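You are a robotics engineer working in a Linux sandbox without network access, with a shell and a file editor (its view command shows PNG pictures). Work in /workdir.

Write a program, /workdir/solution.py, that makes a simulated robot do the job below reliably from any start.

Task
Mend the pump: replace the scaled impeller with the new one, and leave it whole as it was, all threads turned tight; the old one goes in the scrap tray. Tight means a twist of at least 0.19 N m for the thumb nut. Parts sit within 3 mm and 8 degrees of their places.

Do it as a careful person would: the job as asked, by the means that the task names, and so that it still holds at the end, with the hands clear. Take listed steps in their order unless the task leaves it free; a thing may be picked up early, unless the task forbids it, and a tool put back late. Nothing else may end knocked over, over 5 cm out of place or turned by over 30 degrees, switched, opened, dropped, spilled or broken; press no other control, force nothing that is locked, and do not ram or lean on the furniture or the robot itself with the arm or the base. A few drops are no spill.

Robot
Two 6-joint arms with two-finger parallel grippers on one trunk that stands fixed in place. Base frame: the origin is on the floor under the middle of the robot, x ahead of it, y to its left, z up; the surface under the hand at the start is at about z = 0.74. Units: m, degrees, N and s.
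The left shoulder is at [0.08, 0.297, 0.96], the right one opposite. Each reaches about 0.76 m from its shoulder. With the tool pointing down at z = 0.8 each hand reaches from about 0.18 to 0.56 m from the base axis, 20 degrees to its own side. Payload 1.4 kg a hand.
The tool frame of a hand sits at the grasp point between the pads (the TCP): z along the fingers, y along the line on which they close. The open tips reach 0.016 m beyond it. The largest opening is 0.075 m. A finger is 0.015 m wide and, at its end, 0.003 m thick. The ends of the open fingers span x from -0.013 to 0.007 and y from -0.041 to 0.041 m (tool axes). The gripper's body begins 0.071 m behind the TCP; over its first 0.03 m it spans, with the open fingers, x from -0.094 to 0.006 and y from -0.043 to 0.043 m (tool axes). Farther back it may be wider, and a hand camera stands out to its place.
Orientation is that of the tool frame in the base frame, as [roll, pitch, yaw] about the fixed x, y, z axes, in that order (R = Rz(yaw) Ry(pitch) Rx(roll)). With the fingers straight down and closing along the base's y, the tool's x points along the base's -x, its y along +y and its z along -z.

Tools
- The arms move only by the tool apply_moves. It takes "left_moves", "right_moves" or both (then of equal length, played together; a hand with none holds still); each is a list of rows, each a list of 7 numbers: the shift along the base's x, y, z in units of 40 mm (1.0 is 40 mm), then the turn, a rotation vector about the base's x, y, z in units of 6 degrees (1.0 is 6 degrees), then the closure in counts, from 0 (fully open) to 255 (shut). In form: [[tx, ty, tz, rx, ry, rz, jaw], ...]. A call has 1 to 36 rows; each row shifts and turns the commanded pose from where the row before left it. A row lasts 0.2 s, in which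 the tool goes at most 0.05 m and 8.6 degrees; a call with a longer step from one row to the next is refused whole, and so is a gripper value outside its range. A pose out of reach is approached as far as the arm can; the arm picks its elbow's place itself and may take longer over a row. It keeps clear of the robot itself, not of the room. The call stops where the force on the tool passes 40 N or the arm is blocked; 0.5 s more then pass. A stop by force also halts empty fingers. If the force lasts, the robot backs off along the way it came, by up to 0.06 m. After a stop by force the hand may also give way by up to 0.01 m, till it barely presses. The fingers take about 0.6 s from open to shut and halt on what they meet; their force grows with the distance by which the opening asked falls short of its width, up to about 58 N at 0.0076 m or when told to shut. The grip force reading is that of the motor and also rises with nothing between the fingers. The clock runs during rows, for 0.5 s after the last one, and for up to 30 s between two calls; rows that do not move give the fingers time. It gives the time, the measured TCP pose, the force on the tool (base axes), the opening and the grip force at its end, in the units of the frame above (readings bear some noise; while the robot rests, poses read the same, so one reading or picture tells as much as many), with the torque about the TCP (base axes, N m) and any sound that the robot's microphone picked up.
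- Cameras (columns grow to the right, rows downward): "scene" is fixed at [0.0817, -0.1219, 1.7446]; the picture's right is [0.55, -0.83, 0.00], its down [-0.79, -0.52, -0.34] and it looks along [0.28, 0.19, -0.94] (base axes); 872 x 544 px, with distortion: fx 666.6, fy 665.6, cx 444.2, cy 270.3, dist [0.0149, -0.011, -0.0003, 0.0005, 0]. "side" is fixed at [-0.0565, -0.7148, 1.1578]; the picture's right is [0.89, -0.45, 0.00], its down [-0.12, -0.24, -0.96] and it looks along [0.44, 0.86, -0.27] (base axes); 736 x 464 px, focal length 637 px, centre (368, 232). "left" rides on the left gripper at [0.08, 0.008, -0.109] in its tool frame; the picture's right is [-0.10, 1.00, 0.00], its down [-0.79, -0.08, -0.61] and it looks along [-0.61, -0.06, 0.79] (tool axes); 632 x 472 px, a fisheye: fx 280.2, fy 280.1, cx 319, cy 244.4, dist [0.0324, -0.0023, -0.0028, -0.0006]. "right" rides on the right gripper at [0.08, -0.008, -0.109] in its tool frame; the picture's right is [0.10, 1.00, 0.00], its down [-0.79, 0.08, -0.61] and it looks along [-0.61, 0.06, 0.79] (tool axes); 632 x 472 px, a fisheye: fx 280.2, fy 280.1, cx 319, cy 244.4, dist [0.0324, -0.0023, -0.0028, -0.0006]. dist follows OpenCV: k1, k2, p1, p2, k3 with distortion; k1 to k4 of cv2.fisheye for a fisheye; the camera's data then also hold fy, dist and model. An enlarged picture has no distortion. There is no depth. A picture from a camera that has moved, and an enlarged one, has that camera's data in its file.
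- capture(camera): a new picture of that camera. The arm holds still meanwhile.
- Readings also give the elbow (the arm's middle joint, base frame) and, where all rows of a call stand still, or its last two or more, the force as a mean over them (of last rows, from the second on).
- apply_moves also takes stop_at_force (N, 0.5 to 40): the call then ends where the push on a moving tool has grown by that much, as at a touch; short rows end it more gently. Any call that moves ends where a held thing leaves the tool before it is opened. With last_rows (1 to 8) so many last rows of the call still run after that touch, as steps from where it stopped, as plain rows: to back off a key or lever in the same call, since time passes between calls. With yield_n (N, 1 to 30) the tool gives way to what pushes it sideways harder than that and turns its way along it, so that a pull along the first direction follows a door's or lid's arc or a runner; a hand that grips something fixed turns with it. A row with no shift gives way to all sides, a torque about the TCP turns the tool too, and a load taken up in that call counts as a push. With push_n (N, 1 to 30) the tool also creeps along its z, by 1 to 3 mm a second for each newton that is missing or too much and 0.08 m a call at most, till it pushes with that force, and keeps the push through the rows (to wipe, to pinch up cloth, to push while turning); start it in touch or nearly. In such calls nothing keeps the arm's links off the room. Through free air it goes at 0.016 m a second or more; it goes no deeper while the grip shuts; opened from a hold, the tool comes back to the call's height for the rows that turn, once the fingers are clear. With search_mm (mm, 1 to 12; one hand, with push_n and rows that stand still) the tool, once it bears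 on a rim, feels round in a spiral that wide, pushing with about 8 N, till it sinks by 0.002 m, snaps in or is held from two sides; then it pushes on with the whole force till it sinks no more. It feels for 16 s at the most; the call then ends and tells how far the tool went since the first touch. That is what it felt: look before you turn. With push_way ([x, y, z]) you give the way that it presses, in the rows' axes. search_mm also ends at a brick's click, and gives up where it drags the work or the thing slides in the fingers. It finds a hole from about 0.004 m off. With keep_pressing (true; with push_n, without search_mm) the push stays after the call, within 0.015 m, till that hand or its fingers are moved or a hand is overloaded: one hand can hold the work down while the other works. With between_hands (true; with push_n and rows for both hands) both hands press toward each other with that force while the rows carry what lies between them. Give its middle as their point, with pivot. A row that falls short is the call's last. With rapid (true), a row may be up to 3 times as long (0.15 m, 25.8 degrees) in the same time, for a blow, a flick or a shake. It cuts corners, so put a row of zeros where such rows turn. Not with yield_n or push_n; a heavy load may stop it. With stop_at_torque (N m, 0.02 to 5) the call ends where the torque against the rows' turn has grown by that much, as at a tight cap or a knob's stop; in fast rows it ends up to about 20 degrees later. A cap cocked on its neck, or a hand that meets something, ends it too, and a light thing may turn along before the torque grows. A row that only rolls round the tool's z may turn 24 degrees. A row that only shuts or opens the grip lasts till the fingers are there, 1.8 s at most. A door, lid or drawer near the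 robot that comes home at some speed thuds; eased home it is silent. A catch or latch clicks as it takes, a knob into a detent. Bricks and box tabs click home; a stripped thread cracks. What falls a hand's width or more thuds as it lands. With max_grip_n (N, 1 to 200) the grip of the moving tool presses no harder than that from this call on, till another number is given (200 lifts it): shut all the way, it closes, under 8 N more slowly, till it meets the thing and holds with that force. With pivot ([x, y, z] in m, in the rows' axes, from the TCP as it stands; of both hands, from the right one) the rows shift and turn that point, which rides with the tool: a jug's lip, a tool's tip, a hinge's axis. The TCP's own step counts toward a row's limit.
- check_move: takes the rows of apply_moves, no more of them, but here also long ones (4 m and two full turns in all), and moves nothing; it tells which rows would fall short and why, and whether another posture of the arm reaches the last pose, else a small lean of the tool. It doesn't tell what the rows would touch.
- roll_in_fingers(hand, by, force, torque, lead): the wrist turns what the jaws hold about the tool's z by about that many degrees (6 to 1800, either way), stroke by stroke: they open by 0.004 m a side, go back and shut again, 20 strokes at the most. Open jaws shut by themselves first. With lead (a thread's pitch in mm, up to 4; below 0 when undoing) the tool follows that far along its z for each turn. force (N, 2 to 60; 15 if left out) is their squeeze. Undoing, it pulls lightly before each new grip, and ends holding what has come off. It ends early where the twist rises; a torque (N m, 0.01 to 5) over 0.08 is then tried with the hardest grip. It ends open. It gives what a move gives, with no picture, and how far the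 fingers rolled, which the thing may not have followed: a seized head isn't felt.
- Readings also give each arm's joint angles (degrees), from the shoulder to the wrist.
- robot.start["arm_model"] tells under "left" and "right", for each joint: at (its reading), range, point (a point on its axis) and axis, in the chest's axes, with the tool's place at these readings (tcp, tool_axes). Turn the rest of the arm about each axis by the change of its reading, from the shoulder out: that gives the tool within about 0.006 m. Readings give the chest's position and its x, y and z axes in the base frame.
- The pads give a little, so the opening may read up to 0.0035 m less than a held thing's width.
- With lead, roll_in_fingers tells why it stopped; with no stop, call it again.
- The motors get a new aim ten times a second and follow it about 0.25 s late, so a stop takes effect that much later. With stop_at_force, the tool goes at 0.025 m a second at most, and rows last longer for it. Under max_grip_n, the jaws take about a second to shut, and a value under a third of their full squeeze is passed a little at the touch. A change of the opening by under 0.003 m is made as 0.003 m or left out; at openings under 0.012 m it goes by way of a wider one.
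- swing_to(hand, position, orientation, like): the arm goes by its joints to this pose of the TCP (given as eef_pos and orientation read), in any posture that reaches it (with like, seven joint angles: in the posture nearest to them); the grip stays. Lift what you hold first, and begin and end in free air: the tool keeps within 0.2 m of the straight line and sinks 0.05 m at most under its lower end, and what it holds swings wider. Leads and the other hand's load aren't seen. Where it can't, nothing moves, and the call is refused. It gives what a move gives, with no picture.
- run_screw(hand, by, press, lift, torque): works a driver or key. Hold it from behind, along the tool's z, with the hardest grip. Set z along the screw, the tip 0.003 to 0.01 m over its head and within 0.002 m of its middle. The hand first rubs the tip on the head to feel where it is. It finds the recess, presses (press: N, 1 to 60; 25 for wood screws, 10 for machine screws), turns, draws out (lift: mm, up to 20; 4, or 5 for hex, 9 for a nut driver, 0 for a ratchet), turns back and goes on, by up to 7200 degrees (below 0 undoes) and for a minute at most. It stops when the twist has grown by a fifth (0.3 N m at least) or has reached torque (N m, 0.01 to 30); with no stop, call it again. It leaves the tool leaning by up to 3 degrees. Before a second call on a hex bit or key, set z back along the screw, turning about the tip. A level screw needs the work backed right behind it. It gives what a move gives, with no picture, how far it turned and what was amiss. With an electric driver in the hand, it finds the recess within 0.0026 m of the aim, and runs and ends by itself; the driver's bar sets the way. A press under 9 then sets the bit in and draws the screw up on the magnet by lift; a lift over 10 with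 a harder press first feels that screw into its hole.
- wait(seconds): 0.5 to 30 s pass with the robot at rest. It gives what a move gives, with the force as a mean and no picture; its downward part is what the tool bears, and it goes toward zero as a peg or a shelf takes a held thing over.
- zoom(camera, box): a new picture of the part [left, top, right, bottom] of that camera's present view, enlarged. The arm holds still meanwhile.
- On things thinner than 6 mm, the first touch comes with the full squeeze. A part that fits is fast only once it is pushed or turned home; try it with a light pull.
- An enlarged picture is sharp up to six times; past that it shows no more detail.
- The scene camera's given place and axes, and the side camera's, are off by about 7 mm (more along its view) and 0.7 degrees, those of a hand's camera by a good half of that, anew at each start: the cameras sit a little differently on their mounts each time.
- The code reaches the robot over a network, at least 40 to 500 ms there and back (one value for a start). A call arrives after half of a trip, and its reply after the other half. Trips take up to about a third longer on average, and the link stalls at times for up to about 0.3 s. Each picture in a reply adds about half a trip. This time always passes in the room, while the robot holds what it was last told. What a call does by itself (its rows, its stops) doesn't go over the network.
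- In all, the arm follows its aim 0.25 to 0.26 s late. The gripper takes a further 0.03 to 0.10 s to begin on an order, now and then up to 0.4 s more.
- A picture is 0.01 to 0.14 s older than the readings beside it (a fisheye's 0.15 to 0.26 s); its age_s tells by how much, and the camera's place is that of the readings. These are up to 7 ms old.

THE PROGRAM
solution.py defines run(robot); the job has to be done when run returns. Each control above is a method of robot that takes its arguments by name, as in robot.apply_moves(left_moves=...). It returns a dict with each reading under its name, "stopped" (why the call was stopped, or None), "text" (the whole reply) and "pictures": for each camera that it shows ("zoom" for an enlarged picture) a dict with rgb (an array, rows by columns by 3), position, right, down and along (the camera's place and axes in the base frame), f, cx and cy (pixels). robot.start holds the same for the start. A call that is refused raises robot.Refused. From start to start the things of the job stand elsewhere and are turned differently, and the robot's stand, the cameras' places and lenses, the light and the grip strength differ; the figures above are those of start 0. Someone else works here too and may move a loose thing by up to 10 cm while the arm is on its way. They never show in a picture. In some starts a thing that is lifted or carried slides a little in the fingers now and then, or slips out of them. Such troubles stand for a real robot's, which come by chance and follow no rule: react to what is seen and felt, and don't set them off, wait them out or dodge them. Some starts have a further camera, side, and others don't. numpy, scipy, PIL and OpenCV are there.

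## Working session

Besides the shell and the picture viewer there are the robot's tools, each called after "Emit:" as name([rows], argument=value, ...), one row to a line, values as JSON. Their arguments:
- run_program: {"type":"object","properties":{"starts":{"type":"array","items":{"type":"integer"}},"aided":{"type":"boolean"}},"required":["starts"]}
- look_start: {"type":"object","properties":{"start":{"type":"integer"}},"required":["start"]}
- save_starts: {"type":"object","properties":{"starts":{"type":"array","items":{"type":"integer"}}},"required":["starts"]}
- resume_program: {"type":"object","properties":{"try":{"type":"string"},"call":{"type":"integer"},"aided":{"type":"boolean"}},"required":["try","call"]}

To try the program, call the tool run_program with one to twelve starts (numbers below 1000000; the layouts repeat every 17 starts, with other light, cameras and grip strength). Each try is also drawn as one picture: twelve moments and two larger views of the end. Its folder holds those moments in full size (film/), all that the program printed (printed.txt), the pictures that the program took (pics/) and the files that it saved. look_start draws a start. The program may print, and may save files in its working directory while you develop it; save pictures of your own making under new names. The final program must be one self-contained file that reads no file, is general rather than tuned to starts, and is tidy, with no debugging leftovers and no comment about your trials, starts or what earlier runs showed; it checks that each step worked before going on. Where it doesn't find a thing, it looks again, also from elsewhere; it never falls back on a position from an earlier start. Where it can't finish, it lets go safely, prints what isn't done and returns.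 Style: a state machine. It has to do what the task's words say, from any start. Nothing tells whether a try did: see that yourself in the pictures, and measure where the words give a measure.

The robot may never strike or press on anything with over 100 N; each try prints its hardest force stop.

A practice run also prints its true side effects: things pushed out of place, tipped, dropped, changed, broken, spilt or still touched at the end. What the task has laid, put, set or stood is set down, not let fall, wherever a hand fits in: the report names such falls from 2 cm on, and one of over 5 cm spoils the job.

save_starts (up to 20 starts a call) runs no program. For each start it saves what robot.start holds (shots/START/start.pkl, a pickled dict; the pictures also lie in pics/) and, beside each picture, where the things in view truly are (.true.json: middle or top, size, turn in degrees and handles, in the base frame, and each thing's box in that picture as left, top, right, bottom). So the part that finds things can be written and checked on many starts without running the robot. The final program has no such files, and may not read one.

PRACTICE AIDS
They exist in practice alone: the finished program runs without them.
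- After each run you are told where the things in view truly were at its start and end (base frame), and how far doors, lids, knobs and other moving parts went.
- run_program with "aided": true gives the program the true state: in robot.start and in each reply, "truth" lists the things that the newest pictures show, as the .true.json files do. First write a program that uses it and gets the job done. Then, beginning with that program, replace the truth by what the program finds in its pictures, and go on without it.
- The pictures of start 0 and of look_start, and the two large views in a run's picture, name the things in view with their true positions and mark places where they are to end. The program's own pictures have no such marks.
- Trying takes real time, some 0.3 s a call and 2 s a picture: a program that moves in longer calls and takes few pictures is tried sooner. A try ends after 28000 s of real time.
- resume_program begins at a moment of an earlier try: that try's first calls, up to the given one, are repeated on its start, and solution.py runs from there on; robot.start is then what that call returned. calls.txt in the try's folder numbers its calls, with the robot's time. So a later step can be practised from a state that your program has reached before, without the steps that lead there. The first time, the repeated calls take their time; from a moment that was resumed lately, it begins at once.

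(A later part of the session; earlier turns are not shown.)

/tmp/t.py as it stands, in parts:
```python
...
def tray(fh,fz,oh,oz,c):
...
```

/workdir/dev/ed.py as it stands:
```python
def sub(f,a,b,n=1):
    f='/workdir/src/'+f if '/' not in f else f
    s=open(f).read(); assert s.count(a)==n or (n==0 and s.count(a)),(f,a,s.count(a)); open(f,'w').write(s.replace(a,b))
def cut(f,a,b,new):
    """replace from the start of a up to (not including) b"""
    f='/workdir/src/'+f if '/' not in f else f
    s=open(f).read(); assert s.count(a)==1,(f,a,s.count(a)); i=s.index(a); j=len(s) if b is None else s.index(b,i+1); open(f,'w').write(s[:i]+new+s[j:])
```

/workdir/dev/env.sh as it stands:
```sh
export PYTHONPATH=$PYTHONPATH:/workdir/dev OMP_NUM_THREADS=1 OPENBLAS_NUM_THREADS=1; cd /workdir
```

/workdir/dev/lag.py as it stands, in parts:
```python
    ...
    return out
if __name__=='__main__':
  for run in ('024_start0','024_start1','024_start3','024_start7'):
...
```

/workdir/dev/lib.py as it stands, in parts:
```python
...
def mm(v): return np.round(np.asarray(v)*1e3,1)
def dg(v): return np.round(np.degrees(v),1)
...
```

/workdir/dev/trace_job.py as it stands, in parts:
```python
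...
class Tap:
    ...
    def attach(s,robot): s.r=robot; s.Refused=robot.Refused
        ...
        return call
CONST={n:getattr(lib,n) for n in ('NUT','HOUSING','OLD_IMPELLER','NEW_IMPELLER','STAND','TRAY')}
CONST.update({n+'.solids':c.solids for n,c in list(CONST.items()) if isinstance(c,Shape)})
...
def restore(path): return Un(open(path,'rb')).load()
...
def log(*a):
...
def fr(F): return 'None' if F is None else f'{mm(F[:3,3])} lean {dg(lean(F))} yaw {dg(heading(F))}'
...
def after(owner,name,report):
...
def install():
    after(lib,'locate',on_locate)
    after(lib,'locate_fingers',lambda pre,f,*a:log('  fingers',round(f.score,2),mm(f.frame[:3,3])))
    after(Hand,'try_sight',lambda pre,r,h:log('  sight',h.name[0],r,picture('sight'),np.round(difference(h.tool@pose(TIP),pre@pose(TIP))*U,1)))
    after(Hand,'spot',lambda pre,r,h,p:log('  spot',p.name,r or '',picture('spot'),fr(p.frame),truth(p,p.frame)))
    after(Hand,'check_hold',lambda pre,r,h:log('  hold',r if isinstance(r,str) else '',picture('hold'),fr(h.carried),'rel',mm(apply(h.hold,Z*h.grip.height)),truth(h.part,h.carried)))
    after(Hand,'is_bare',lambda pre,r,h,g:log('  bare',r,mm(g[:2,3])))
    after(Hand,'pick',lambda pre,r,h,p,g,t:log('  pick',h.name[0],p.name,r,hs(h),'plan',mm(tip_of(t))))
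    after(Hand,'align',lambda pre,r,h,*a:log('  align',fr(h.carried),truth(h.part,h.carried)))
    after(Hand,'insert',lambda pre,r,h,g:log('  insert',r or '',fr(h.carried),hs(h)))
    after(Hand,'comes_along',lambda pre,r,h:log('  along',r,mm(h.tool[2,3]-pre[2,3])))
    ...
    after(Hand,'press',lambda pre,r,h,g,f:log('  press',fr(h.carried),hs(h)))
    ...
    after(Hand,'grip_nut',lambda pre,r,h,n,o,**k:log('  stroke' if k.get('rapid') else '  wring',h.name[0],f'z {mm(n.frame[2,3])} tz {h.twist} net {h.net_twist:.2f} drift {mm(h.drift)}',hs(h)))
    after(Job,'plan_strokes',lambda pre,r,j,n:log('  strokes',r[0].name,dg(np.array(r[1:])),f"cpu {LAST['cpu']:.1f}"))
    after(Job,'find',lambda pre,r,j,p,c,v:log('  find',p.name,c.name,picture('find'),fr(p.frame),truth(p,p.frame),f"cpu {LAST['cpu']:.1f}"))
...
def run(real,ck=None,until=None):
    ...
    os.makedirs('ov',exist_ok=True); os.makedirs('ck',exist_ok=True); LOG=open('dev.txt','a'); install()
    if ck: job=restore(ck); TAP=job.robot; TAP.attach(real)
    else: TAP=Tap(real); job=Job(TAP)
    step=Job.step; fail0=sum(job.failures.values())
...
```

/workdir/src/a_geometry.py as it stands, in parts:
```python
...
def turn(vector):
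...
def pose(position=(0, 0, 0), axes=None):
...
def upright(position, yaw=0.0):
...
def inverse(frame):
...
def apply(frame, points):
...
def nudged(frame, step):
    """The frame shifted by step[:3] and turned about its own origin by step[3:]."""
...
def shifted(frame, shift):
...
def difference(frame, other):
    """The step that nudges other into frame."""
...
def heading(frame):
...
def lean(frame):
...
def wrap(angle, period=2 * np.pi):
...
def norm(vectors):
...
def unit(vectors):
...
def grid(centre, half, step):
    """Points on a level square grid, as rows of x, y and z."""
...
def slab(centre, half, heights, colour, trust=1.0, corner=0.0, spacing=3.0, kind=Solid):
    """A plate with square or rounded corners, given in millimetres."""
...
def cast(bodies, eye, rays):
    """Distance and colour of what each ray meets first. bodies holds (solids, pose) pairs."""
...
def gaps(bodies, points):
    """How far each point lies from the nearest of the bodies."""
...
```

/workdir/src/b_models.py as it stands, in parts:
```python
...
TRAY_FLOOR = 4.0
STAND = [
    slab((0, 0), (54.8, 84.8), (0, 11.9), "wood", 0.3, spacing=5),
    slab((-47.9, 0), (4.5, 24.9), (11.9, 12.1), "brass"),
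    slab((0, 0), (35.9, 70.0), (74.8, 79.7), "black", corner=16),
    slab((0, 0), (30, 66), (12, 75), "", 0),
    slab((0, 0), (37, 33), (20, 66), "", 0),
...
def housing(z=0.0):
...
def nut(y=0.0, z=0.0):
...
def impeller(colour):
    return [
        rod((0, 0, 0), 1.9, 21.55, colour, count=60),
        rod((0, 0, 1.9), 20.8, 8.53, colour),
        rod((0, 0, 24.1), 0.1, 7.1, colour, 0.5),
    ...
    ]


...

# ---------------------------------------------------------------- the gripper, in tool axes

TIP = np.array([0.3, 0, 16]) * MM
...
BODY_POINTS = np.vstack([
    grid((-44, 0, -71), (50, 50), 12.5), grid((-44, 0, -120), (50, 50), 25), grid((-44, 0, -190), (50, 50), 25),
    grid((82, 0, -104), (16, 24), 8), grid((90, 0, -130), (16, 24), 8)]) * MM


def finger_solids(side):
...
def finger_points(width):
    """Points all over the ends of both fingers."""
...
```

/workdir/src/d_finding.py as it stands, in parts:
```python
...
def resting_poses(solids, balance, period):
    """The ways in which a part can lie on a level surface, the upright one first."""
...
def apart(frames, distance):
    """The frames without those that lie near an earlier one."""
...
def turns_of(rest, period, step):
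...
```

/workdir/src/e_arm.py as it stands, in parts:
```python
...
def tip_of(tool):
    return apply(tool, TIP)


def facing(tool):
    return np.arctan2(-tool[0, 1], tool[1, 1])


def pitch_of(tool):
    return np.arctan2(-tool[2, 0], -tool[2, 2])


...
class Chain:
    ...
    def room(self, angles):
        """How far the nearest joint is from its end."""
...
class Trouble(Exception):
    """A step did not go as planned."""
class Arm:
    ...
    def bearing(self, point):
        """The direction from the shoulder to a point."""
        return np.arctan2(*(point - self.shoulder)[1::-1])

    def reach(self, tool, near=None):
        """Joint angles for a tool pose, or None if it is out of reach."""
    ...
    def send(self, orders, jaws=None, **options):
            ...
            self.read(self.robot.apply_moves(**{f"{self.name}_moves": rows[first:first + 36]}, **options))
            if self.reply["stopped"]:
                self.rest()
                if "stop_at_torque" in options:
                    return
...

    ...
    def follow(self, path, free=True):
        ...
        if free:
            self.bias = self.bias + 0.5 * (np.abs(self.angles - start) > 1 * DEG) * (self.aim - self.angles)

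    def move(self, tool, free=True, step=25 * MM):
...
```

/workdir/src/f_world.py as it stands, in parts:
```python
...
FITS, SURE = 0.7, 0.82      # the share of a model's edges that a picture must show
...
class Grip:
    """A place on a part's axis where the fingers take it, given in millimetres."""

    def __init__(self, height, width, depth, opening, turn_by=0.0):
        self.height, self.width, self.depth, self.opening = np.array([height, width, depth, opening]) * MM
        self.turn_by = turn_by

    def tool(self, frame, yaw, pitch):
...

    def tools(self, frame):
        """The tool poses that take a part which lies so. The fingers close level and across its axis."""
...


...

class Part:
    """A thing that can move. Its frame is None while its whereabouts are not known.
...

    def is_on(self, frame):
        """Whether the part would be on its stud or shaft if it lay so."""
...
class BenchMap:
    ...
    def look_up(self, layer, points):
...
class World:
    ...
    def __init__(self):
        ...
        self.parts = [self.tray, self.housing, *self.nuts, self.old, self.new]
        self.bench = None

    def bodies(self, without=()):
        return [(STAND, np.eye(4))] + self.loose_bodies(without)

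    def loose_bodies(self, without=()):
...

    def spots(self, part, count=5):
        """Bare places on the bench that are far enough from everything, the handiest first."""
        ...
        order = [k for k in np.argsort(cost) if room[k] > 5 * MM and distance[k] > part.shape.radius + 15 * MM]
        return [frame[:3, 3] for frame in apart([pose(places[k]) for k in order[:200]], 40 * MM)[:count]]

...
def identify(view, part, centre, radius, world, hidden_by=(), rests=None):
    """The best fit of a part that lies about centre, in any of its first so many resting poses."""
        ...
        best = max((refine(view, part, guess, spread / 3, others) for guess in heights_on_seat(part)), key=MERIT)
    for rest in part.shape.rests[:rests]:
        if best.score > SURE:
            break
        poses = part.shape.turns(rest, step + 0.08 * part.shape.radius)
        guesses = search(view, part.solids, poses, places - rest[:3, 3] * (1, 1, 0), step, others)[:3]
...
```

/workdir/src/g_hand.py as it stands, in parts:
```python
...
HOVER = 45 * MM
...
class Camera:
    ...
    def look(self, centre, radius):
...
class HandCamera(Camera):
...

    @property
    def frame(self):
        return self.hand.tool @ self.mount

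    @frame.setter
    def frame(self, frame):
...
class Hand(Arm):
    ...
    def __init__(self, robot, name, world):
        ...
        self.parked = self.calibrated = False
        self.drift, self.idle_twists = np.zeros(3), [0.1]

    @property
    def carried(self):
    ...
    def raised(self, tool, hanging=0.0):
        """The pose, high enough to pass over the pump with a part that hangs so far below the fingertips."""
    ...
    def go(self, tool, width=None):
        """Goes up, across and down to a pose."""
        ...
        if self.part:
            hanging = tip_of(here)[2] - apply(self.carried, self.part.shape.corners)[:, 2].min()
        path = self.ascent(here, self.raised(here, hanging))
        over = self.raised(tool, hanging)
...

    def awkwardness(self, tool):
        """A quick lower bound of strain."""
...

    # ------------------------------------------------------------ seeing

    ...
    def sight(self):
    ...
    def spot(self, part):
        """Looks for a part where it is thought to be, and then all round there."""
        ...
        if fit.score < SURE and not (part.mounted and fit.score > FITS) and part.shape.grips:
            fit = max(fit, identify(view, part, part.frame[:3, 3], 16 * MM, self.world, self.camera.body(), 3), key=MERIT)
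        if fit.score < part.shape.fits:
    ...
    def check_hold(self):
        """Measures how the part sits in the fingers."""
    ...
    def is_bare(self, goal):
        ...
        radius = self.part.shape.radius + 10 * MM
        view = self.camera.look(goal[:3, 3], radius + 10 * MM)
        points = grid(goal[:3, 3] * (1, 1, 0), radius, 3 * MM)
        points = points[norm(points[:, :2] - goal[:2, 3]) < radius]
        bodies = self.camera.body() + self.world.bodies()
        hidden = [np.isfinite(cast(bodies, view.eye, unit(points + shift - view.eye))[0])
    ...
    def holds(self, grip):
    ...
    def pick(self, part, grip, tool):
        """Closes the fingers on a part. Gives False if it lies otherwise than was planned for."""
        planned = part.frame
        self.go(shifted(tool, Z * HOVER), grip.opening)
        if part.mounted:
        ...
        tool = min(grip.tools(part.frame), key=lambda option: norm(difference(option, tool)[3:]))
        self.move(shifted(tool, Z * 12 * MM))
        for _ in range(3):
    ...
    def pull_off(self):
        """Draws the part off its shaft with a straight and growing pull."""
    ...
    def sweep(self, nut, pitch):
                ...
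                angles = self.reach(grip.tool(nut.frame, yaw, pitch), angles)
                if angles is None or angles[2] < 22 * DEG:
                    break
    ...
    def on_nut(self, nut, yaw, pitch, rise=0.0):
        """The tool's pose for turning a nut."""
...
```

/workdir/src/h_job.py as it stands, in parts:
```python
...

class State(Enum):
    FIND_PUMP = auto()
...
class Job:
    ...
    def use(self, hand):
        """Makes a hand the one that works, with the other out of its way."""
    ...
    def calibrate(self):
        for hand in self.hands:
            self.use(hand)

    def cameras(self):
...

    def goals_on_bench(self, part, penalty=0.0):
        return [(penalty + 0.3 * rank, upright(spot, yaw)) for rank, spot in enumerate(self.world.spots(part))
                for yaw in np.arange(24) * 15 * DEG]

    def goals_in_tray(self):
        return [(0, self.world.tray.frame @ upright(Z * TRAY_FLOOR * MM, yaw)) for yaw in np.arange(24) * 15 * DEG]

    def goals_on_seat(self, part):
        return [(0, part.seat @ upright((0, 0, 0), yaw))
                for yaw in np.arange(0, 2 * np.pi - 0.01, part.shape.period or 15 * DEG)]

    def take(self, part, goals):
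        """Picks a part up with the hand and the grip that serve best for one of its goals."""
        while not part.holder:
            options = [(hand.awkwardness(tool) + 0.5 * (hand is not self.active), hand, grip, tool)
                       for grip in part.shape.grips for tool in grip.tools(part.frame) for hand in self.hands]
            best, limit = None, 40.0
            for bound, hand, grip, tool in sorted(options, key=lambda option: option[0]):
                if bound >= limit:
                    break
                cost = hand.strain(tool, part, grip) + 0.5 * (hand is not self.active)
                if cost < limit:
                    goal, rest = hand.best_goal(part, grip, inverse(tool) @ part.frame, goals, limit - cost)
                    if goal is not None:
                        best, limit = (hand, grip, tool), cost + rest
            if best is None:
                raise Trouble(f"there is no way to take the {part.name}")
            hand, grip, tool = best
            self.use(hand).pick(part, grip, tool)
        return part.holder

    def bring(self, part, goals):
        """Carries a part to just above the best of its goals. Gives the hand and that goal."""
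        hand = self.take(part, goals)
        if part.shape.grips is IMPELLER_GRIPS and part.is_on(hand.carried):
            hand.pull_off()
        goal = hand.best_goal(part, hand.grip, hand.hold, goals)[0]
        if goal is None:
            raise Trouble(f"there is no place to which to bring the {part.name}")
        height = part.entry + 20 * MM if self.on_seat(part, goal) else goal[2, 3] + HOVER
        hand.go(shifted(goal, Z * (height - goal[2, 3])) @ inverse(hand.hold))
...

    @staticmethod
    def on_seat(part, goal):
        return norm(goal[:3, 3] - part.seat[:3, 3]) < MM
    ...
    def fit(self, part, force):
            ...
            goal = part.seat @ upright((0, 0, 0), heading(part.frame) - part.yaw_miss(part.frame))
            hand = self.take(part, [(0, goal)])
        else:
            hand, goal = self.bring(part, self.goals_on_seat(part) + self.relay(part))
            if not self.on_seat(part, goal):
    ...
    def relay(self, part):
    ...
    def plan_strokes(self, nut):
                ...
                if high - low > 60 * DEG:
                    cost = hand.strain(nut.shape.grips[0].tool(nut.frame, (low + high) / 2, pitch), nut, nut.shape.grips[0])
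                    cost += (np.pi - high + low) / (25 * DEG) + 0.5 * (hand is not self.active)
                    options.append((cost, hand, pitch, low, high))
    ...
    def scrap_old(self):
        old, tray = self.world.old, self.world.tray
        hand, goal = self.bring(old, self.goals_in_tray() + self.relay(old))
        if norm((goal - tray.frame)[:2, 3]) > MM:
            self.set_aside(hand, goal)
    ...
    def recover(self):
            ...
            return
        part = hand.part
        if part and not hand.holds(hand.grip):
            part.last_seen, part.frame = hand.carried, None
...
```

```bash
cd /workdir; . dev/env.sh; cp -r src dev/src_026; python - <<'E'
from ed import *
# ---- models
sub('src/b_models.py','''# ---------------------------------------------------------------- the gripper, in tool axes
''','''# ---------------------------------------------------------------- the robot
# Its stand is given in the base frame, its gripper in tool axes.

ROBOT_STAND = [slab((10, 0), (160, 430), (700, 852), "black", 0),
               *[rod((60, 300 * side, 852), 150, 50, "black", 0) for side in (-1, 1)]]
''')
sub('src/b_models.py','''    grid((82, 0, -104), (16, 24), 8), grid((90, 0, -130), (16, 24), 8)]) * MM
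''','''    grid((82, 0, -104), (16, 24), 8), grid((90, 0, -130), (16, 24), 8)]) * MM
BODY_CORNERS = BODY_POINTS[ConvexHull(BODY_POINTS).vertices]
''')
sub('src/b_models.py','''        rod((0, 0, 0), 1.9, 21.55, colour, count=60),
''','''        slab((0, 0), (3.6, 3.6), (-0.2, -0.1), "", spacing=1.5),
        rod((0, 0, 0), 1.9, 21.55, colour, count=60),
''')
# ---- arm
sub('src/e_arm.py','''    return apply(tool, TIP)
''','''    return tool[..., :3, :3] @ TIP + tool[..., :3, 3]
''')
sub('src/e_arm.py','np.arctan2(-tool[0, 1], tool[1, 1])','np.arctan2(-tool[..., 0, 1], tool[..., 1, 1])')
sub('src/e_arm.py','np.arctan2(-tool[2, 0], -tool[2, 2])','np.arctan2(-tool[..., 2, 0], -tool[..., 2, 2])')
sub('src/e_arm.py','np.arctan2(*(point - self.shoulder)[1::-1])','np.arctan2(*(point - self.shoulder).T[1::-1])')
sub('src/e_arm.py','''            if self.reply["stopped"]:
                self.rest()
''','''            if "out of reach" in self.reply["text"]:
                self.rest()
                raise Trouble("the arm fell short of a pose")
            if self.reply["stopped"]:
                self.rest()
''')
sub('src/e_arm.py','''            self.bias = self.bias + 0.5 * (np.abs(self.angles - start) > 1 * DEG) * (self.aim - self.angles)
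''','''            miss = np.clip(self.aim - self.angles, -2 * DEG, 2 * DEG)
            self.bias = self.bias + 0.5 * (np.abs(self.angles - start) > 1 * DEG) * miss
''')
# ---- world
cut('src/f_world.py','    def tools(self, frame):','class Part:','''    def tools(self, frame, floor):
        """The tool poses that take a part which lies so. The fingers close level and across its axis."""
        if abs(frame[2, 2]) > np.cos(10 * DEG):
            yaws = heading(frame) + self.turn_by + np.arange(0, 360, 90 if self.turn_by else 15) * DEG
        else:
            yaws = np.arctan2(frame[1, 2], frame[0, 2]) + np.array([0, np.pi])
        fingers, tools = finger_points(self.opening), []
        for pitch in (np.arange(5, 46, 5) if lean(frame) < 10 * DEG else np.arange(-40, 56, 5)) * DEG:
            lift = max(0, floor + 1.5 * MM - apply(self.tool(frame, 0, pitch), fingers)[:, 2].min())
            tools += [shifted(self.tool(frame, yaw, pitch), Z * lift) for yaw in yaws if lift < 5.5 * MM]
        return tools


class Shape:
    """A kind of part. It looks the same after a turn by period; a round one has period 0.

    releases tells, by degrees of tilt, what it costs to let go of the part on a level surface:
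    little where it falls upright, more where it comes to rest a quarter turn or two from that.
    """

    def __init__(self, solids, period, balance=0.0, grips=(), releases=None, fits=FITS):
        self.solids, self.period, self.grips, self.releases, self.fits = solids, period, grips, releases, fits
        self.corners = np.vstack([solid.corners for solid in solids])
        self.radius, self.height = norm(self.corners[:, :2]).max(), self.corners[:, 2].max()
        self.balance = Z * balance * MM
        self.rests = resting_poses(solids, self.balance, period)[:13] if grips else [np.eye(4)]

    def turns(self, rest, tolerance):
        """A resting pose in so many yaws that the outline is never off by more than tolerance."""
        return turns_of(rest, self.period if abs(rest[2, 2]) > 0.99 else 2 * np.pi, 2 * tolerance / self.radius)

    def bottom(self, frame):
        return apply(frame, self.corners)[:, 2].min()

    def touchdowns(self, hold):
        """The frames in which a part that is held so can be set on the origin, and their costs."""
        level = turn(Z * np.arctan2(hold[1, 0], hold[1, 1]))
        tilts = 5 * (np.round(pitch_of(pose(axes=level) @ inverse(hold)) / (5 * DEG)) - np.arange(-8, 11))
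        frames = [pose(axes=turn(Y * tilt * DEG) @ level) for tilt in tilts]
        frames = [shifted(frame, -np.r_[apply(frame, self.balance)[:2], self.bottom(frame)]) for frame in frames]
        return np.array(frames), np.interp(np.abs(wrap(tilts, 360)), *zip(*self.releases.items()))


NUT = Shape(nut(), 0, 9.3, [Grip(10.3, 25.9, 4.8, 38)],
            {0: 0, 10: 4, 15: 10, 25: 60, 70: 60, 80: 26, 90: 22, 100: 26, 110: 60, 160: 60, 180: 44})
HOUSING = Shape(housing(), 2 * np.pi, 25, [Grip(50, 30, 9, 44), Grip(55, 30, 7, 40, penalty=3)],
                {0: 0, 15: 5, 30: 10, 45: 22, 60: 60, 90: 24, 120: 32, 150: 44, 180: 44})
IMPELLER_GRIPS = [Grip(20, 17, 3.5, 30, 45 * DEG), Grip(2, 43.1, 5, 57, penalty=3)]
IMPELLER_RELEASES = {0: 0, 10: 3, 45: 7, 55: 16, 65: 60, 90: 30, 127: 22, 145: 34, 180: 44}
OLD_IMPELLER = Shape(impeller("brown"), 90 * DEG, 8, IMPELLER_GRIPS, IMPELLER_RELEASES)
NEW_IMPELLER = Shape(impeller("white"), 90 * DEG, 8, IMPELLER_GRIPS, IMPELLER_RELEASES)


class Goals:
    """Frames to which a part may be brought, with a penalty for each. A loose part may also be tilted there."""

    def __init__(self, frames, penalties=0.0, loose=False):
        self.frames, self.loose = np.reshape(frames, (-1, 4, 4)), loose
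        self.penalties = np.broadcast_to(penalties, len(self.frames))

    def held_so(self, shape, hold):
        if not self.loose:
            return self.frames, self.penalties
        frames, costs = shape.touchdowns(hold)
        return (self.frames[:, None] @ frames).reshape(-1, 4, 4), np.add.outer(self.penalties, costs).ravel()


''')
sub('src/f_world.py','''    def __init__(self, height, width, depth, opening, turn_by=0.0):
        self.height, self.width, self.depth, self.opening = np.array([height, width, depth, opening]) * MM
        self.turn_by = turn_by
''','''    def __init__(self, height, width, depth, opening, turn_by=0.0, penalty=0.0):
        self.height, self.width, self.depth, self.opening = np.array([height, width, depth, opening]) * MM
        self.turn_by, self.penalty = turn_by, penalty
''')
sub('src/f_world.py','''        self.bench = None

    def bodies(self, without=()):
        return [(STAND, np.eye(4))] + self.loose_bodies(without)
''','''        self.bench = self.base = None

    def bodies(self, without=()):
        return [(STAND, np.eye(4)), (ROBOT_STAND, self.base)] + self.loose_bodies(without)
''')
sub('src/f_world.py','''    for rest in part.shape.rests[:rests]:
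        if best.score > SURE:
            break
''','''    for rank, rest in enumerate(part.shape.rests[:rests]):
        if best.score > (SURE if rank >= 4 else 0.92):
            break
''')
# ---- hand
cut('src/g_hand.py','    def awkwardness(','    # ------------------------------------------------------------ seeing','''    def awkwardness(self, tools):
        """A quick lower bound of strain, for one pose or an array of them."""
        tips = tip_of(tools)
        grounded = (tools[..., 2, :3] @ BODY_CORNERS.T).min(axis=-1) + tools[..., 2, 3] < 12 * MM
        return np.where(grounded, np.inf, ((pitch_of(tools) - 15 * DEG) / (20 * DEG)) ** 2
                        + (wrap(facing(tools) - self.bearing(tips)) / (70 * DEG)) ** 2
                        + (np.maximum(0, norm((tips - self.shoulder)[..., :2]) - 0.44) / 0.07) ** 2)

    def strain(self, tool, part, grip, frame):
        """How hard it is to bring the fingers to a pose at a part in that frame; infinite where it cannot be done."""
        fingers, body = apply(tool, finger_points(grip.opening)), apply(tool, BODY_POINTS)
        nearly_shut = apply(tool, finger_points(grip.width + 3 * MM))
        passage = np.vstack([nearly_shut] + [fingers + Z * rise * MM for rise in (0, 8, 16, 28)])
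        if fingers[:, 2].min() < -6 * MM or gaps([(part.solids, frame)], passage).min() < 0.6 * MM:
            return np.inf
        angles = self.reach(tool)
        over = None if angles is None else self.reach(self.raised(tool, tip_of(tool)[2] - part.shape.bottom(frame)), angles)
        if over is None:
            return np.inf
        bodies, rises = self.world.bodies([part]), Z * np.array([0, 25, 50])[:, None, None] * MM
        clear = min(gaps(bodies, (fingers + rises).reshape(-1, 3)).min(),
                    gaps(bodies, (body + rises).reshape(-1, 3)).min() - 8 * MM)
        if clear < MM:
            return np.inf
        points = np.vstack([fingers, body])
        clutter = (self.world.bench.look_up(self.world.bench.height, points) - points[:, 2]).max()
        eye = apply(tool, self.camera.mount[:3, 3]) + Z * HOVER
        sights = apply(frame, part.shape.corners[::7]) - eye
        hidden = np.mean(cast(bodies, eye, unit(sights))[0] < norm(sights) - 30 * MM)
        mishaps = sum(norm(difference(tool, other) / np.repeat([15 * MM, 25 * DEG], 3)) < 1 for other in self.mishaps)
        return (self.awkwardness(tool) + 3 * mishaps + 12 * hidden + max(0, clutter) / (4 * MM)
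                + (max(0, 45 * DEG - min(angles[2], over[2])) / (12 * DEG)) ** 2
                + (max(0, 8 * MM - clear) / (3 * MM)) ** 2 + (min(0, fingers[:, 2].min()) / MM) ** 2)

    def ranked(self, part, hold, goals):
        """The likeliest of the goals for a part that is held so: lower bound of the cost, penalty and frame."""
        frames, penalties = map(np.concatenate, zip(*(some.held_so(part.shape, hold) for some in goals)))
        bounds = penalties + self.awkwardness(frames @ inverse(hold))
        return [(bounds[k], penalties[k], frames[k].copy()) for k in np.argsort(bounds)[:150]]

    def best_goal(self, part, grip, hold, goals, limit=np.inf):
        """The cheapest goal under limit for a part that is held so, and its cost."""
        best = None
        for bound, penalty, goal in self.ranked(part, hold, goals):
            if bound >= limit - (best is not None):
                break
            cost = penalty + self.strain(goal @ inverse(hold), part, grip, goal)
            if cost < limit:
                best, limit = goal, cost
        return best, limit

''')
sub('src/g_hand.py','''        self.drift, self.idle_twists = np.zeros(3), [0.1]
''','''        self.drift, self.idle_twists = np.zeros(3), [0.1]
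        self.attempt, self.mishaps = None, []
''')
sub('src/g_hand.py','''            hanging = tip_of(here)[2] - apply(self.carried, self.part.shape.corners)[:, 2].min()
''','''            hanging = max(tip_of(end)[2] - self.part.shape.bottom(end @ self.hold) for end in (here, tool))
''')
sub('src/g_hand.py',"identify(view, part, part.frame[:3, 3], 16 * MM, self.world, self.camera.body(), 3), key=MERIT)","identify(view, part, part.middle, 16 * MM, self.world, self.camera.body(), 5), key=MERIT)")
sub('src/g_hand.py','''        view = self.camera.look(goal[:3, 3], radius + 10 * MM)
        points = grid(goal[:3, 3] * (1, 1, 0), radius, 3 * MM)
        points = points[norm(points[:, :2] - goal[:2, 3]) < radius]
''','''        centre = apply(goal, self.part.shape.balance) * (1, 1, 0)
        view = self.camera.look(centre, radius + 10 * MM)
        points = grid(centre, radius, 3 * MM)
        points = points[norm(points - centre) < radius]
''')
cut('src/g_hand.py','        planned = part.frame\n','        self.move(shifted(tool, Z * 12 * MM))','''        axis, self.attempt = part.frame[:3, 2], tool
        self.go(shifted(tool, Z * HOVER), grip.opening)
        if part.mounted:
            self.sight()
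        self.spot(part)
        changes = [difference(option, tool) for option in grip.tools(part.frame, part.floor)]
        change = min(changes, key=lambda change: norm(change[3:]), default=np.ones(6))
        if norm(change[:3]) > 8 * MM or max(norm(change[3:]), norm(part.frame[:3, 2] - axis)) > 12 * DEG:
            return False
        tool = nudged(tool, change)
''')
sub('src/g_hand.py',"if angles is None or angles[2] < 22 * DEG:","if angles is None or angles[2] < 22 * DEG or self.chain.room(angles) < 6 * DEG:")
sub('src/f_world.py','''    def is_on(self, frame):''','''    @property
    def floor(self):
        return self.shape.bottom(self.frame)

    def is_on(self, frame):''')
# ---- job
cut('src/h_job.py','    def goals_on_bench(','    @staticmethod\n    def on_seat','''    def goals_on_bench(self, part, penalty=0.0):
        spots = self.world.spots(part)
        return Goals([upright(spot, yaw) for spot in spots for yaw in YAWS],
                     np.repeat(penalty + 0.3 * np.arange(len(spots)), len(YAWS)), loose=True)

    def goals_in_tray(self):
        return Goals([self.world.tray.frame @ upright(Z * TRAY_FLOOR * MM, yaw) for yaw in YAWS], loose=True)

    @staticmethod
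    def goals_on_seat(part):
        return Goals([part.seat @ upright((0, 0, 0), yaw)
                      for yaw in np.arange(0, 2 * np.pi - 0.01, part.shape.period or 15 * DEG)])

    def plan_grip(self, part, goals):
        """The hand, the grip and the tool's pose that serve best for one of a part's goals."""
        options = []
        for grip in part.shape.grips[:1 if part.mounted else None]:
            for tool in grip.tools(part.frame, part.floor):
                for hand in self.hands:
                    extra, hold = grip.penalty + 0.5 * (hand is not self.active), inverse(tool) @ part.frame
                    if hand.awkwardness(tool) < 30:
                        onward = hand.ranked(part, hold, goals)[0][0]
                        options.append((extra + hand.awkwardness(tool) + onward, extra, onward, hand, grip, tool))
        best, limit = None, 120.0
        for bound, extra, onward, hand, grip, tool in sorted(options, key=lambda option: option[0]):
            if bound >= limit - 1:
                break
            cost = extra + hand.strain(tool, part, grip, part.frame)
            if cost + onward < limit - 1:
                goal, rest = hand.best_goal(part, grip, inverse(tool) @ part.frame, goals, limit - cost)
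                if goal is not None:
                    best, limit = (hand, grip, tool), cost + rest
        if best is None:
            part.frame = None
            raise Trouble(f"there is no way to take the {part.name}")
        return best

    def take(self, part, *goals):
        """Picks a part up, unless it is held already, and gives the hand."""
        for _ in range(5):
            if part.holder:
                return part.holder
            hand, grip, tool = self.plan_grip(part, goals)
            self.use(hand).pick(part, grip, tool)
        raise Trouble(f"the {part.name} does not stay where it is seen")

    def bring(self, part, *goals):
        """Carries a part to just above the best of its goals. Gives the hand and that goal."""
        hand = self.take(part, *goals)
        if part.shape.grips is IMPELLER_GRIPS and part.is_on(hand.carried):
            hand.pull_off()
        goal = hand.best_goal(part, hand.grip, hand.hold, goals)[0]
        if goal is None:
            raise Trouble(f"there is no place to which to bring the {part.name}")
        height = part.entry + 20 * MM if self.on_seat(part, goal) else goal[2, 3] + HOVER
        hand.attempt = goal @ inverse(hand.hold)
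        hand.go(shifted(hand.attempt, Z * (height - goal[2, 3])))
        hand.check_hold()
        return hand, goal

''')
sub('src/h_job.py','self.take(part, [(0, goal)])','self.take(part, Goals(goal))')
sub('src/h_job.py','self.goals_on_seat(part) + self.relay(part)','self.goals_on_seat(part), self.relay(part)')
sub('src/h_job.py','self.goals_in_tray() + self.relay(old)','self.goals_in_tray(), self.relay(old)')
sub('src/h_job.py','if norm((goal - tray.frame)[:2, 3]) > MM:','if norm((goal - tray.frame)[:2, 3]) > 20 * MM:')
sub('src/h_job.py','''                    cost = hand.strain(nut.shape.grips[0].tool(nut.frame, (low + high) / 2, pitch), nut, nut.shape.grips[0])
''','''                    cost = hand.strain(hand.on_nut(nut, (low + high) / 2, pitch), nut, nut.shape.grips[0], nut.frame)
''')
sub('src/h_job.py','''                for hand in self.hands:
                    hand.calibration.base = base
''','''                self.world.base = self.hands[0].calibration.base = self.hands[1].calibration.base = base
''')
sub('src/h_job.py','''        part = hand.part
        if part and not hand.holds(hand.grip):''','''        if hand.attempt is not None:
            hand.mishaps.append(hand.attempt)
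        part, hand.attempt = hand.part, None
        if part and not hand.holds(hand.grip):''')
sub('src/h_job.py','''class State(Enum):''','''YAWS = np.arange(24) * 15 * DEG


class State(Enum):''')
sub('dev/trace_job.py',"'STAND','TRAY')}","'STAND','TRAY','IMPELLER_GRIPS')}")
sub('dev/trace_job.py',"    after(Job,'plan_strokes'","""    after(Job,'plan_grip',lambda pre,r,j,p,g:log('  plan',r[0].name[0],f"grip {p.shape.grips.index(r[1])} yaw {dg(facing(r[2]))} p {dg(pitch_of(r[2]))} cpu {LAST['cpu']:.1f}"))
    after(Job,'bring',lambda pre,r,j,p,*g:log('  goal',fr(r[1]),f"yaw {dg(facing(r[0].tool))} p {dg(pitch_of(r[0].tool))}"))
    after(Job,'plan_strokes'""")
E
cat > dev/t22.py <<'E'
"""offline planner test from a checkpoint"""
import trace_job; from trace_job import *
def job_from(path):
    j=restore(path); j.world.base=j.hands[0].calibration.base
    for h in j.hands: h.attempt=None; h.mishaps=[]
    return j
def plan(j,part,goals):
    t=time.process_time(); F=part.frame
    try: h,g,tool=j.plan_grip(part,goals)
    except Trouble as e: part.frame=F; print('   NONE',round(time.process_time()-t,1)); return None
    hold=inverse(tool)@part.frame; goal,c=h.best_goal(part,g,hold,goals); T=goal@inverse(hold)
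    print(f'   {h.name[0]} g{part.shape.grips.index(g)} yaw {dg(facing(tool)):.0f} p {dg(pitch_of(tool)):.0f} c {h.strain(tool,part,g,part.frame):.1f} -> {np.round(mm(goal[:3,3]))} lean {dg(lean(goal)):.0f} yaw {dg(facing(T)):.0f} p {dg(pitch_of(T)):.0f} c {c:.1f} cpu {time.process_time()-t:.1f}')
    return goal
if __name__=='__main__':
    import glob
    j=job_from(glob.glob('/workdir/runs/026_start4/ck/07_*')[0]); w=j.world
    print([(p.name,fr(p.frame)) for p in w.parts])
    rng=np.random.default_rng(0)
    for part in (w.nuts[0],w.new,w.housing):
        keep=part.frame
        for rest in part.shape.rests:
            part.frame=upright(keep[:3,3]*(1,1,0),rng.uniform(0,6.28))@rest; print(part.name,fr(part.frame))
            plan(j,part,(j.goals_on_seat(part),j.relay(part)))
        part.frame=keep
E
python dev/t22.py
```

```text
[('scrap tray', '[  0.2 167.3  -3.1] lean 0.5 yaw 88.0'), ('housing', '[-192.9   16.5    1.1] lean 0.3 yaw 30.0'), ('thumb nut', '[-118.7  119.    -1.2] lean 0.4 yaw -90.5'), ('thumb nut', '[-120.7  -99.3    0.4] lean 0.3 yaw -74.7'), ('scaled impeller', '[  1.1 168.6   2.8] lean 0.4 yaw 29.0'), ('new impeller', '[ -29.  -146.3   -0.5] lean 0.1 yaw 19.8')]
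thumb nut [-118.7  119.     0. ] lean 0.0 yaw -130.8
   l g0 yaw -41 p 15 c 0.0 -> [  0.  54. 116.] lean 0 yaw -30 p 15 c 0.2 cpu 0.7
thumb nut [-118.7  119.    15.4] lean 180.0 yaw 97.1
   l g0 yaw -53 p 45 c 2.3 -> [-115.  183.   14.] lean 95 yaw 60 p -40 c 41.4 cpu 5.0
thumb nut [-124.5  117.5    4.3] lean 40.6 yaw 14.7
   l g0 yaw 15 p -5 c 1.5 -> [  0.  54. 116.] lean 0 yaw -30 p 36 c 1.3 cpu 0.2
thumb nut [-114.9  127.5   12.5] lean 90.0 yaw -24.1
   l g0 yaw -114 p -10 c 3.4 -> [  0.  54. 116.] lean 0 yaw -30 p 80 c 10.8 cpu 0.2
new impeller [ -29.  -146.3    0. ] lean 0.0 yaw -67.4
   r g0 yaw -22 p 15 c 0.4 -> [ 0.  0. 87.] lean 0 yaw 45 p 15 c 0.4 cpu 0.3
new impeller [ -35.2 -147.8   20.5] lean 127.3 yaw -107.8
   r g1 yaw 13 p 15 c 0.0 -> [-207. -116.   20.] lean 125 yaw 75 p 17 c 31.0 cpu 0.5
new impeller [ -29.  -146.3   24.2] lean 180.0 yaw -141.7
   r g1 yaw 23 p 45 c 2.3 -> [-200. -105.   25.] lean 125 yaw 45 p -10 c 31.7 cpu 1.5
new impeller [ -29.7 -151.2   23.4] lean 142.5 yaw 82.5
   r g1 yaw 82 p 10 c 0.8 -> [-205. -117.   25.] lean 125 yaw 90 p 28 c 31.0 cpu 0.6
new impeller [ -21.3 -144.2   21.2] lean 90.0 yaw -164.4
   r g0 yaw 16 p 45 c 2.3 -> [-202. -107.   12.] lean 35 yaw 45 p -10 c 15.1 cpu 0.6
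housing [-192.9   16.5    0. ] lean 0.0 yaw -23.5
   l g0 yaw -68 p 20 c 0.1 -> [ 0.  0. 80.] lean 0 yaw -45 p 20 c 1.6 cpu 1.5
housing [-202.9   39.4   28.5] lean 90.0 yaw 15.9
   r g0 yaw -66 p -30 c 8.0 -> [ 0.  0. 80.] lean 0 yaw -0 p 60 c 5.8 cpu 0.4
housing [-215.9    6.6   29.3] lean 90.0 yaw -66.8
   r g0 yaw 23 p -5 c 1.2 -> [ 0.  0. 80.] lean 0 yaw 22 p 85 c 13.2 cpu 0.5
housing [-200.    40.5   29.3] lean 90.0 yaw 16.3
   r g0 yaw -74 p -30 c 8.4 -> [ 0.  0. 80.] lean 0 yaw -22 p 60 c 6.2 cpu 0.4
housing [-214.4   11.9   42.2] lean 118.4 yaw -167.9
   l g1 yaw 12 p -5 c 1.9 -> [-192.   22.   28.] lean 90 yaw -60 p 23 c 31.9 cpu 0.3
housing [-182.1   35.5   43.1] lean 119.0 yaw 20.5
   NONE 0.4
housing [-194.7   -5.3   43.1] lean 119.0 yaw -54.7
   NONE 0.4
housing [-191.8   -1.    54.7] lean 135.6 yaw 47.4
   NONE 0.3
housing [-203.8    2.7   54.7] lean 135.6 yaw 98.0
   NONE 0.4
housing [-192.9   16.5   62.1] lean 180.0 yaw 107.8
   NONE 3.7
housing [-206.2   23.5   58.3] lean 143.2 yaw -27.9
   NONE 0.3
housing [-190.8    4.8   61.5] lean 151.8 yaw 10.2
   NONE 0.3
housing [-201.3   24.9   61.5] lean 151.8 yaw 44.7
   NONE 0.3
```

```bash
cd /workdir; . dev/env.sh; python - <<'E'
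from ed import *
sub('src/f_world.py','''            return self.frames, self.penalties
''','''            too_flat = np.abs(pitch_of(self.frames @ inverse(hold)) - 22 * DEG) > 27 * DEG
            return self.frames, np.where(too_flat, np.inf, self.penalties)
''')
sub('src/f_world.py','''HOUSING = Shape(housing(), 2 * np.pi, 25, [Grip(50, 30, 9, 44), Grip(55, 30, 7, 40, penalty=3)],
''','''HOUSING = Shape(housing(), 2 * np.pi, 25,
                [Grip(50, 30, 9, 44), Grip(55, 30, 7, 40, penalty=3), Grip(16, 59.1, 6, 73, penalty=5)],
''')
sub('src/f_world.py','def spots(self, part, count=5):','def spots(self, part, count=14):')
sub('src/f_world.py','apart([pose(places[k]) for k in order[:200]], 40 * MM)','apart([pose(places[k]) for k in order[:400]], 40 * MM)')
sub('src/g_hand.py','''            cost = penalty + self.strain(goal @ inverse(hold), part, grip, goal)
            if cost < limit:
''','''            cost = penalty + self.strain(goal @ inverse(hold), part, grip, goal)
            if cost < limit and lean(goal) > 65 * DEG:
                cost += self.righting(part, grip, goal)
            if cost < limit:
''')
sub('src/g_hand.py','''    def ranked(self''','''    def righting(self, part, grip, frame):
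        """What it will cost to take a part that lies so from the side, as is needed for turning it upright."""
        toward = np.arctan2(frame[1, 2], frame[0, 2])
        tools = [grip.tool(frame, toward, -35 * DEG), grip.tool(frame, toward + np.pi, 42 * DEG)]
        return min(25, *(self.strain(tool, part, grip, frame) for tool in tools)) / 2

    def ranked(self''')
sub('src/g_hand.py','np.argsort(bounds)[:150]','np.argsort(bounds)[:200]')
sub('src/f_world.py','''            {0: 0, 10: 4, 15: 10, 25: 60, 70: 60, 80: 26, 90: 22, 100: 26, 110: 60, 160: 60, 180: 44})''','''            {0: 0, 10: 4, 15: 10, 25: 70, 70: 70, 80: 28, 90: 25, 100: 28, 110: 70, 160: 70, 180: 55})''')
sub('src/f_world.py','{0: 0, 15: 5, 30: 10, 45: 22, 60: 60, 90: 24, 120: 32, 150: 44, 180: 44}','{0: 0, 15: 5, 30: 10, 45: 22, 60: 70, 80: 27, 90: 25, 100: 28, 120: 70, 180: 55}')
sub('src/f_world.py','{0: 0, 10: 3, 45: 7, 55: 16, 65: 60, 90: 30, 127: 22, 145: 34, 180: 44}','{0: 0, 10: 3, 45: 6, 55: 12, 65: 70, 90: 33, 127: 27, 145: 40, 180: 55}')
E
cat > dev/t23.py <<'E'
"""simulated chains of regrasps"""
from t22 import *
import glob
def settle(part,F):
    down=-F[2,:3]; sh=part.shape
    if lean(F)<(18 if sh is NUT else 57)*DEG: R=turn(Z*heading(F))
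    else:
        rests=[r for r in sh.rests if 60<dg(lean(r)) and not (sh is not NUT and sh is not HOUSING and abs(dg(lean(r))-127)>3 and lean(r)<3)]
        per=sh.period or 5*DEG
        c=[r[:3,:3]@turn(Z*a) for r in rests for a in np.arange(0,6.28,per)]
        Rr=max(c,key=lambda R:R[2]@F[2,:3]); v=np.cross(F[:3,:3]@Rr[2],Z); R=turn(unit(v)*np.arcsin(norm(v)))@F[:3,:3]
    G=pose(axes=R); return shifted(G,np.r_[(apply(F,sh.balance)-apply(G,sh.balance))[:2],-sh.bottom(G)])
run=sys.argv[1]; rng=np.random.default_rng(int(sys.argv[2]))
j=job_from(glob.glob(f'/workdir/runs/{run}/ck/07_*')[0]); w=j.world
for part,ks in ((w.nuts[1],(1,1,2,3,3)),(w.new,(1,1,1,2)),(w.housing,(2,3,5,7,9))):
    keep=part.frame
    for k in ks:
        while True:
            p=np.r_[rng.uniform(-.22,.05),rng.uniform(-.22,.22),0]
            if gaps(w.bodies([part]),np.array([p+Z*.005]))[0]>part.shape.radius+5*MM: break
        part.frame=upright(p,rng.uniform(0,6.28))@part.shape.rests[k]; print(part.name,fr(part.frame))
        for n in range(5):
            g=plan(j,part,(j.goals_on_seat(part),j.relay(part)))
            if g is None or j.on_seat(part,g): break
            part.frame=settle(part,g)
    part.frame=keep
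E
python dev/t23.py 026_start4 0 | cut -c1-100
```

```text
thumb nut [-208.9 -212.7   15.4] lean 180.0 yaw -67.4
   r g0 yaw -7 p -35 c 6.4 -> [-127. -183.   14.] lean 95 yaw -45 p 50 c 42.9 cpu 51.6
   r g0 yaw -45 p -35 c 7.1 -> [-121. -101.    1.] lean 10 yaw 45 p 45 c 14.0 cpu 0.3
   r g0 yaw 30 p 15 c 0.0 -> [  0. -54. 116.] lean 0 yaw 30 p 15 c 0.0 cpu 1.3
thumb nut [-219.3  157.3   15.4] lean 180.0 yaw 12.1
   r g0 yaw -33 p -30 c 7.4 -> [-126. -184.   15.] lean 100 yaw -45 p 50 c 44.4 cpu 52.2
   r g0 yaw -45 p -35 c 7.1 -> [-121. -101.    1.] lean 10 yaw 45 p 45 c 14.0 cpu 0.3
   r g0 yaw 30 p 15 c 0.0 -> [  0. -54. 116.] lean 0 yaw 30 p 15 c 0.0 cpu 1.4
thumb nut [-145.   -35.1    4.3] lean 40.6 yaw 10.2
   r g0 yaw 10 p -0 c 1.7 -> [  0. -54. 116.] lean 0 yaw 30 p 41 c 1.7 cpu 0.3
thumb nut [-182.8   66.5   12.5] lean 90.0 yaw -157.1
   NONE 0.8
thumb nut [-186.9   88.8   12.5] lean 90.0 yaw 159.0
   l g0 yaw 69 p -40 c 10.3 -> [-120.  -99.    1.] lean 5 yaw -90 p 45 c 12.9 cpu 5.6
   r g0 yaw 30 p 15 c 0.0 -> [  0. -54. 116.] lean 0 yaw 30 p 15 c 0.0 cpu 1.3
new impeller [-142.6   -6.8   20.5] lean 127.3 yaw -116.2
   l g1 yaw 5 p -0 c 1.2 -> [-210. -115.   20.] lean 125 yaw 45 p 2 c 39.6 cpu 32.5
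   l g1 yaw -135 p 45 c 3.3 -> [-200.  163.   15.] lean 45 yaw 30 p -37 c 25.1 cpu 6.8
   l g0 yaw -70 p 10 c 1.5 -> [-205. -110.    0.] lean 0 yaw -75 p 10 c 7.9 cpu 2.7
   l g0 yaw -75 p 20 c 0.8 -> [ 0.  0. 87.] lean 0 yaw -45 p 20 c 0.9 cpu 0.7
new impeller [-110.5  166.6   20.5] lean 127.3 yaw 5.5
   l g1 yaw -53 p 45 c 2.4 -> [-200.  163.   15.] lean 45 yaw 30 p -37 c 25.1 cpu 6.6
   l g0 yaw -70 p 10 c 1.5 -> [-205. -110.    0.] lean 0 yaw -75 p 10 c 7.9 cpu 2.7
   l g0 yaw -75 p 20 c 0.8 -> [ 0.  0. 87.] lean 0 yaw -45 p 20 c 0.9 cpu 0.7
new impeller [ -57.9 -181.3   20.5] lean 127.3 yaw -136.6
   r g1 yaw -15 p 15 c 0.2 -> [-135. -180.   20.] lean 125 yaw -45 p 17 c 40.1 cpu 42.3
   r g1 yaw -45 p -35 c 7.2 -> [-205. -116.   15.] lean 45 yaw 90 p 47 c 16.8 cpu 0.7
   r g0 yaw 80 p 15 c 0.3 -> [ 0.  0. 87.] lean 0 yaw 45 p 15 c 0.4 cpu 0.7
new impeller [  -7.5 -114.7   24.2] lean 180.0 yaw -44.6
   r g1 yaw 60 p 45 c 2.5 -> [-205. -103.   25.] lean 125 yaw 90 p -10 c 38.1 cpu 15.4
   r g1 yaw -72 p -35 c 9.0 -> [-205. -116.   15.] lean 45 yaw 90 p 47 c 16.8 cpu 0.8
   r g0 yaw 80 p 15 c 0.3 -> [ 0.  0. 87.] lean 0 yaw 45 p 15 c 0.4 cpu 0.6
housing [-210.1  -96.4   29.3] lean 90.0 yaw -13.7
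   l g0 yaw -104 p 50 c 3.4 -> [-165.  238.    3.] lean 5 yaw -90 p -35 c 17.3 cpu 3.0
   l g0 yaw 53 p 20 c 1.1 -> [ 0.  0. 80.] lean 0 yaw -15 p 20 c 2.2 cpu 4.7
housing [-144.  -218.    29.3] lean 90.0 yaw -146.6
   NONE 1.4
housing [-144.7 -177.5   43.1] lean 119.0 yaw -33.3
   NONE 0.9
housing [-167.5  212.    54.7] lean 135.6 yaw -131.8
   NONE 0.9
housing [-191.5   56.8   62.1] lean 180.0 yaw -26.4
   l g2 yaw -71 p 15 c 0.1 -> [-180.   -0.   62.] lean 180 yaw -75 p 15 c 63.7 cpu 10.2
   l g2 yaw -75 p 15 c 0.1 -> [-180.   -0.   62.] lean 180 yaw -75 p 15 c 63.7 cpu 10.3
   l g2 yaw -75 p 15 c 0.1 -> [-180.   -0.   62.] lean 180 yaw -75 p 15 c 63.7 cpu 10.3
   l g2 yaw -75 p 15 c 0.1 -> [-180.   -0.   62.] lean 180 yaw -75 p 15 c 63.7 cpu 10.7
   l g2 yaw -75 p 15 c 0.1 -> [-180.   -0.   62.] lean 180 yaw -75 p 15 c 63.7 cpu 10.2
```

```bash
cd /workdir; . dev/env.sh; python - <<'E'
from ed import *
sub('src/h_job.py','''        best, limit = None, 120.0
        for bound, extra, onward, hand, grip, tool in sorted(options, key=lambda option: option[0]):
            if bound >= limit - 1:
                break
''','''        best, limit, tried = None, 120.0, 0
        for bound, extra, onward, hand, grip, tool in sorted(options, key=lambda option: option[0]):
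            if bound >= limit - 1 or (best and tried > 30):
                break
''')
sub('src/h_job.py','''                goal, rest = hand.best_goal(part, grip, inverse(tool) @ part.frame, goals, limit - cost)
''','''                goal, rest = hand.best_goal(part, grip, inverse(tool) @ part.frame, goals, limit - cost)
                tried += 1
''')
sub('dev/trace_job.py',"    if ck: job=restore(ck); TAP=job.robot; TAP.attach(real)\n","""    if ck:
        job=restore(ck); TAP=job.robot; TAP.attach(real); job.world.base=job.hands[0].calibration.base
        for h in job.hands: h.__dict__.setdefault('attempt',None); h.__dict__.setdefault('mishaps',[])
""")
E
ls runs/026_start8/ck | tail -9 | tr '\n' ' '; python dev/build.py dev /workdir/runs/026_start8/ck/19_c337.pkl
```

```text
19_c337.pkl 20_c340.pkl 21_c342.pkl 22_c343.pkl 23_c350.pkl 24_c352.pkl 25_c353.pkl 26_c360.pkl 27_c362.pkl 
```

Emit:
resume_program(try="026_start8", call=337, aided=true)

```text
start 8: the program ran to its end; ended at 919 s after 137 calls; force stops 1, the hardest at 40 N; side effects: none; picture: runs/027_start8/film.png
truly, at the start (base frame, m): new impeller middle [0.36, 0.019, 0.752], turned 79.0 degrees; pump housing middle [0.446, 0.045, 0.851], turned -90.0 degrees; thumb nut middle [0.46, 0.099, 0.864], turned -90.0 degrees; thumb nut middle [0.46, -0.009, 0.864], turned -90.0 degrees; scaled impeller middle [0.46, 0.045, 0.839], turned -90.0 degrees; pump scrap top [0.46, 0.213, 0.744], turned -92.0 degrees; green plug middle [0.371, -0.299, 0.748], turned 0.0 degrees; blue plug middle [0.327, -0.284, 0.748], turned 0.0 degrees; white plug middle [0.283, -0.319, 0.748], turned 0.0 degrees; red plug middle [0.239, -0.274, 0.748], turned 0.0 degrees; yellow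 plug middle [0.195, -0.304, 0.748], turned 0.0 degrees; scrap tray middle [0.46, 0.213, 0.752], turned -92.0 degrees; bearing ring middle [0.495, 0.35, 0.746], turned 90.0 degrees; strainer basket middle [0.575, 0.342, 0.767], turned -65.0 degrees; leaflet middle [0.663, -0.016, 0.873], turned -87.0 degrees; wiring chart middle [0.744, -0.5, 0.873], turned -90.0 degrees
truly, at the end (base frame, m): new impeller middle [0.46, 0.045, 0.839], turned 90.0 degrees; pump housing middle [0.446, 0.045, 0.851], turned -91.0 degrees; thumb nut middle [0.46, 0.099, 0.864], turned -173.0 degrees; thumb nut middle [0.46, -0.009, 0.864], turned -2.0 degrees; scaled impeller middle [0.461, 0.213, 0.756], turned -62.0 degrees; pump scrap top [0.46, 0.213, 0.744], turned -92.0 degrees; white plug middle [0.283, -0.319, 0.748], turned 0.0 degrees; yellow plug middle [0.195, -0.304, 0.748], turned 0.0 degrees; red plug middle [0.239, -0.274, 0.748], turned 0.0 degrees; blue plug middle [0.327, -0.284, 0.748], turned 0.0 degrees; green plug middle [0.371, -0.299, 0.748], turned 0.0 degrees; bearing ring middle [0.495, 0.35, 0.746], turned 90.0 degrees; short spray arm middle [0.56, 0.427, 0.753], turned -1.0 degrees; strainer basket middle [0.575, 0.342, 0.767], turned -65.0 degrees; scrap tray middle [0.46, 0.213, 0.752], turned -92.0 degrees
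```

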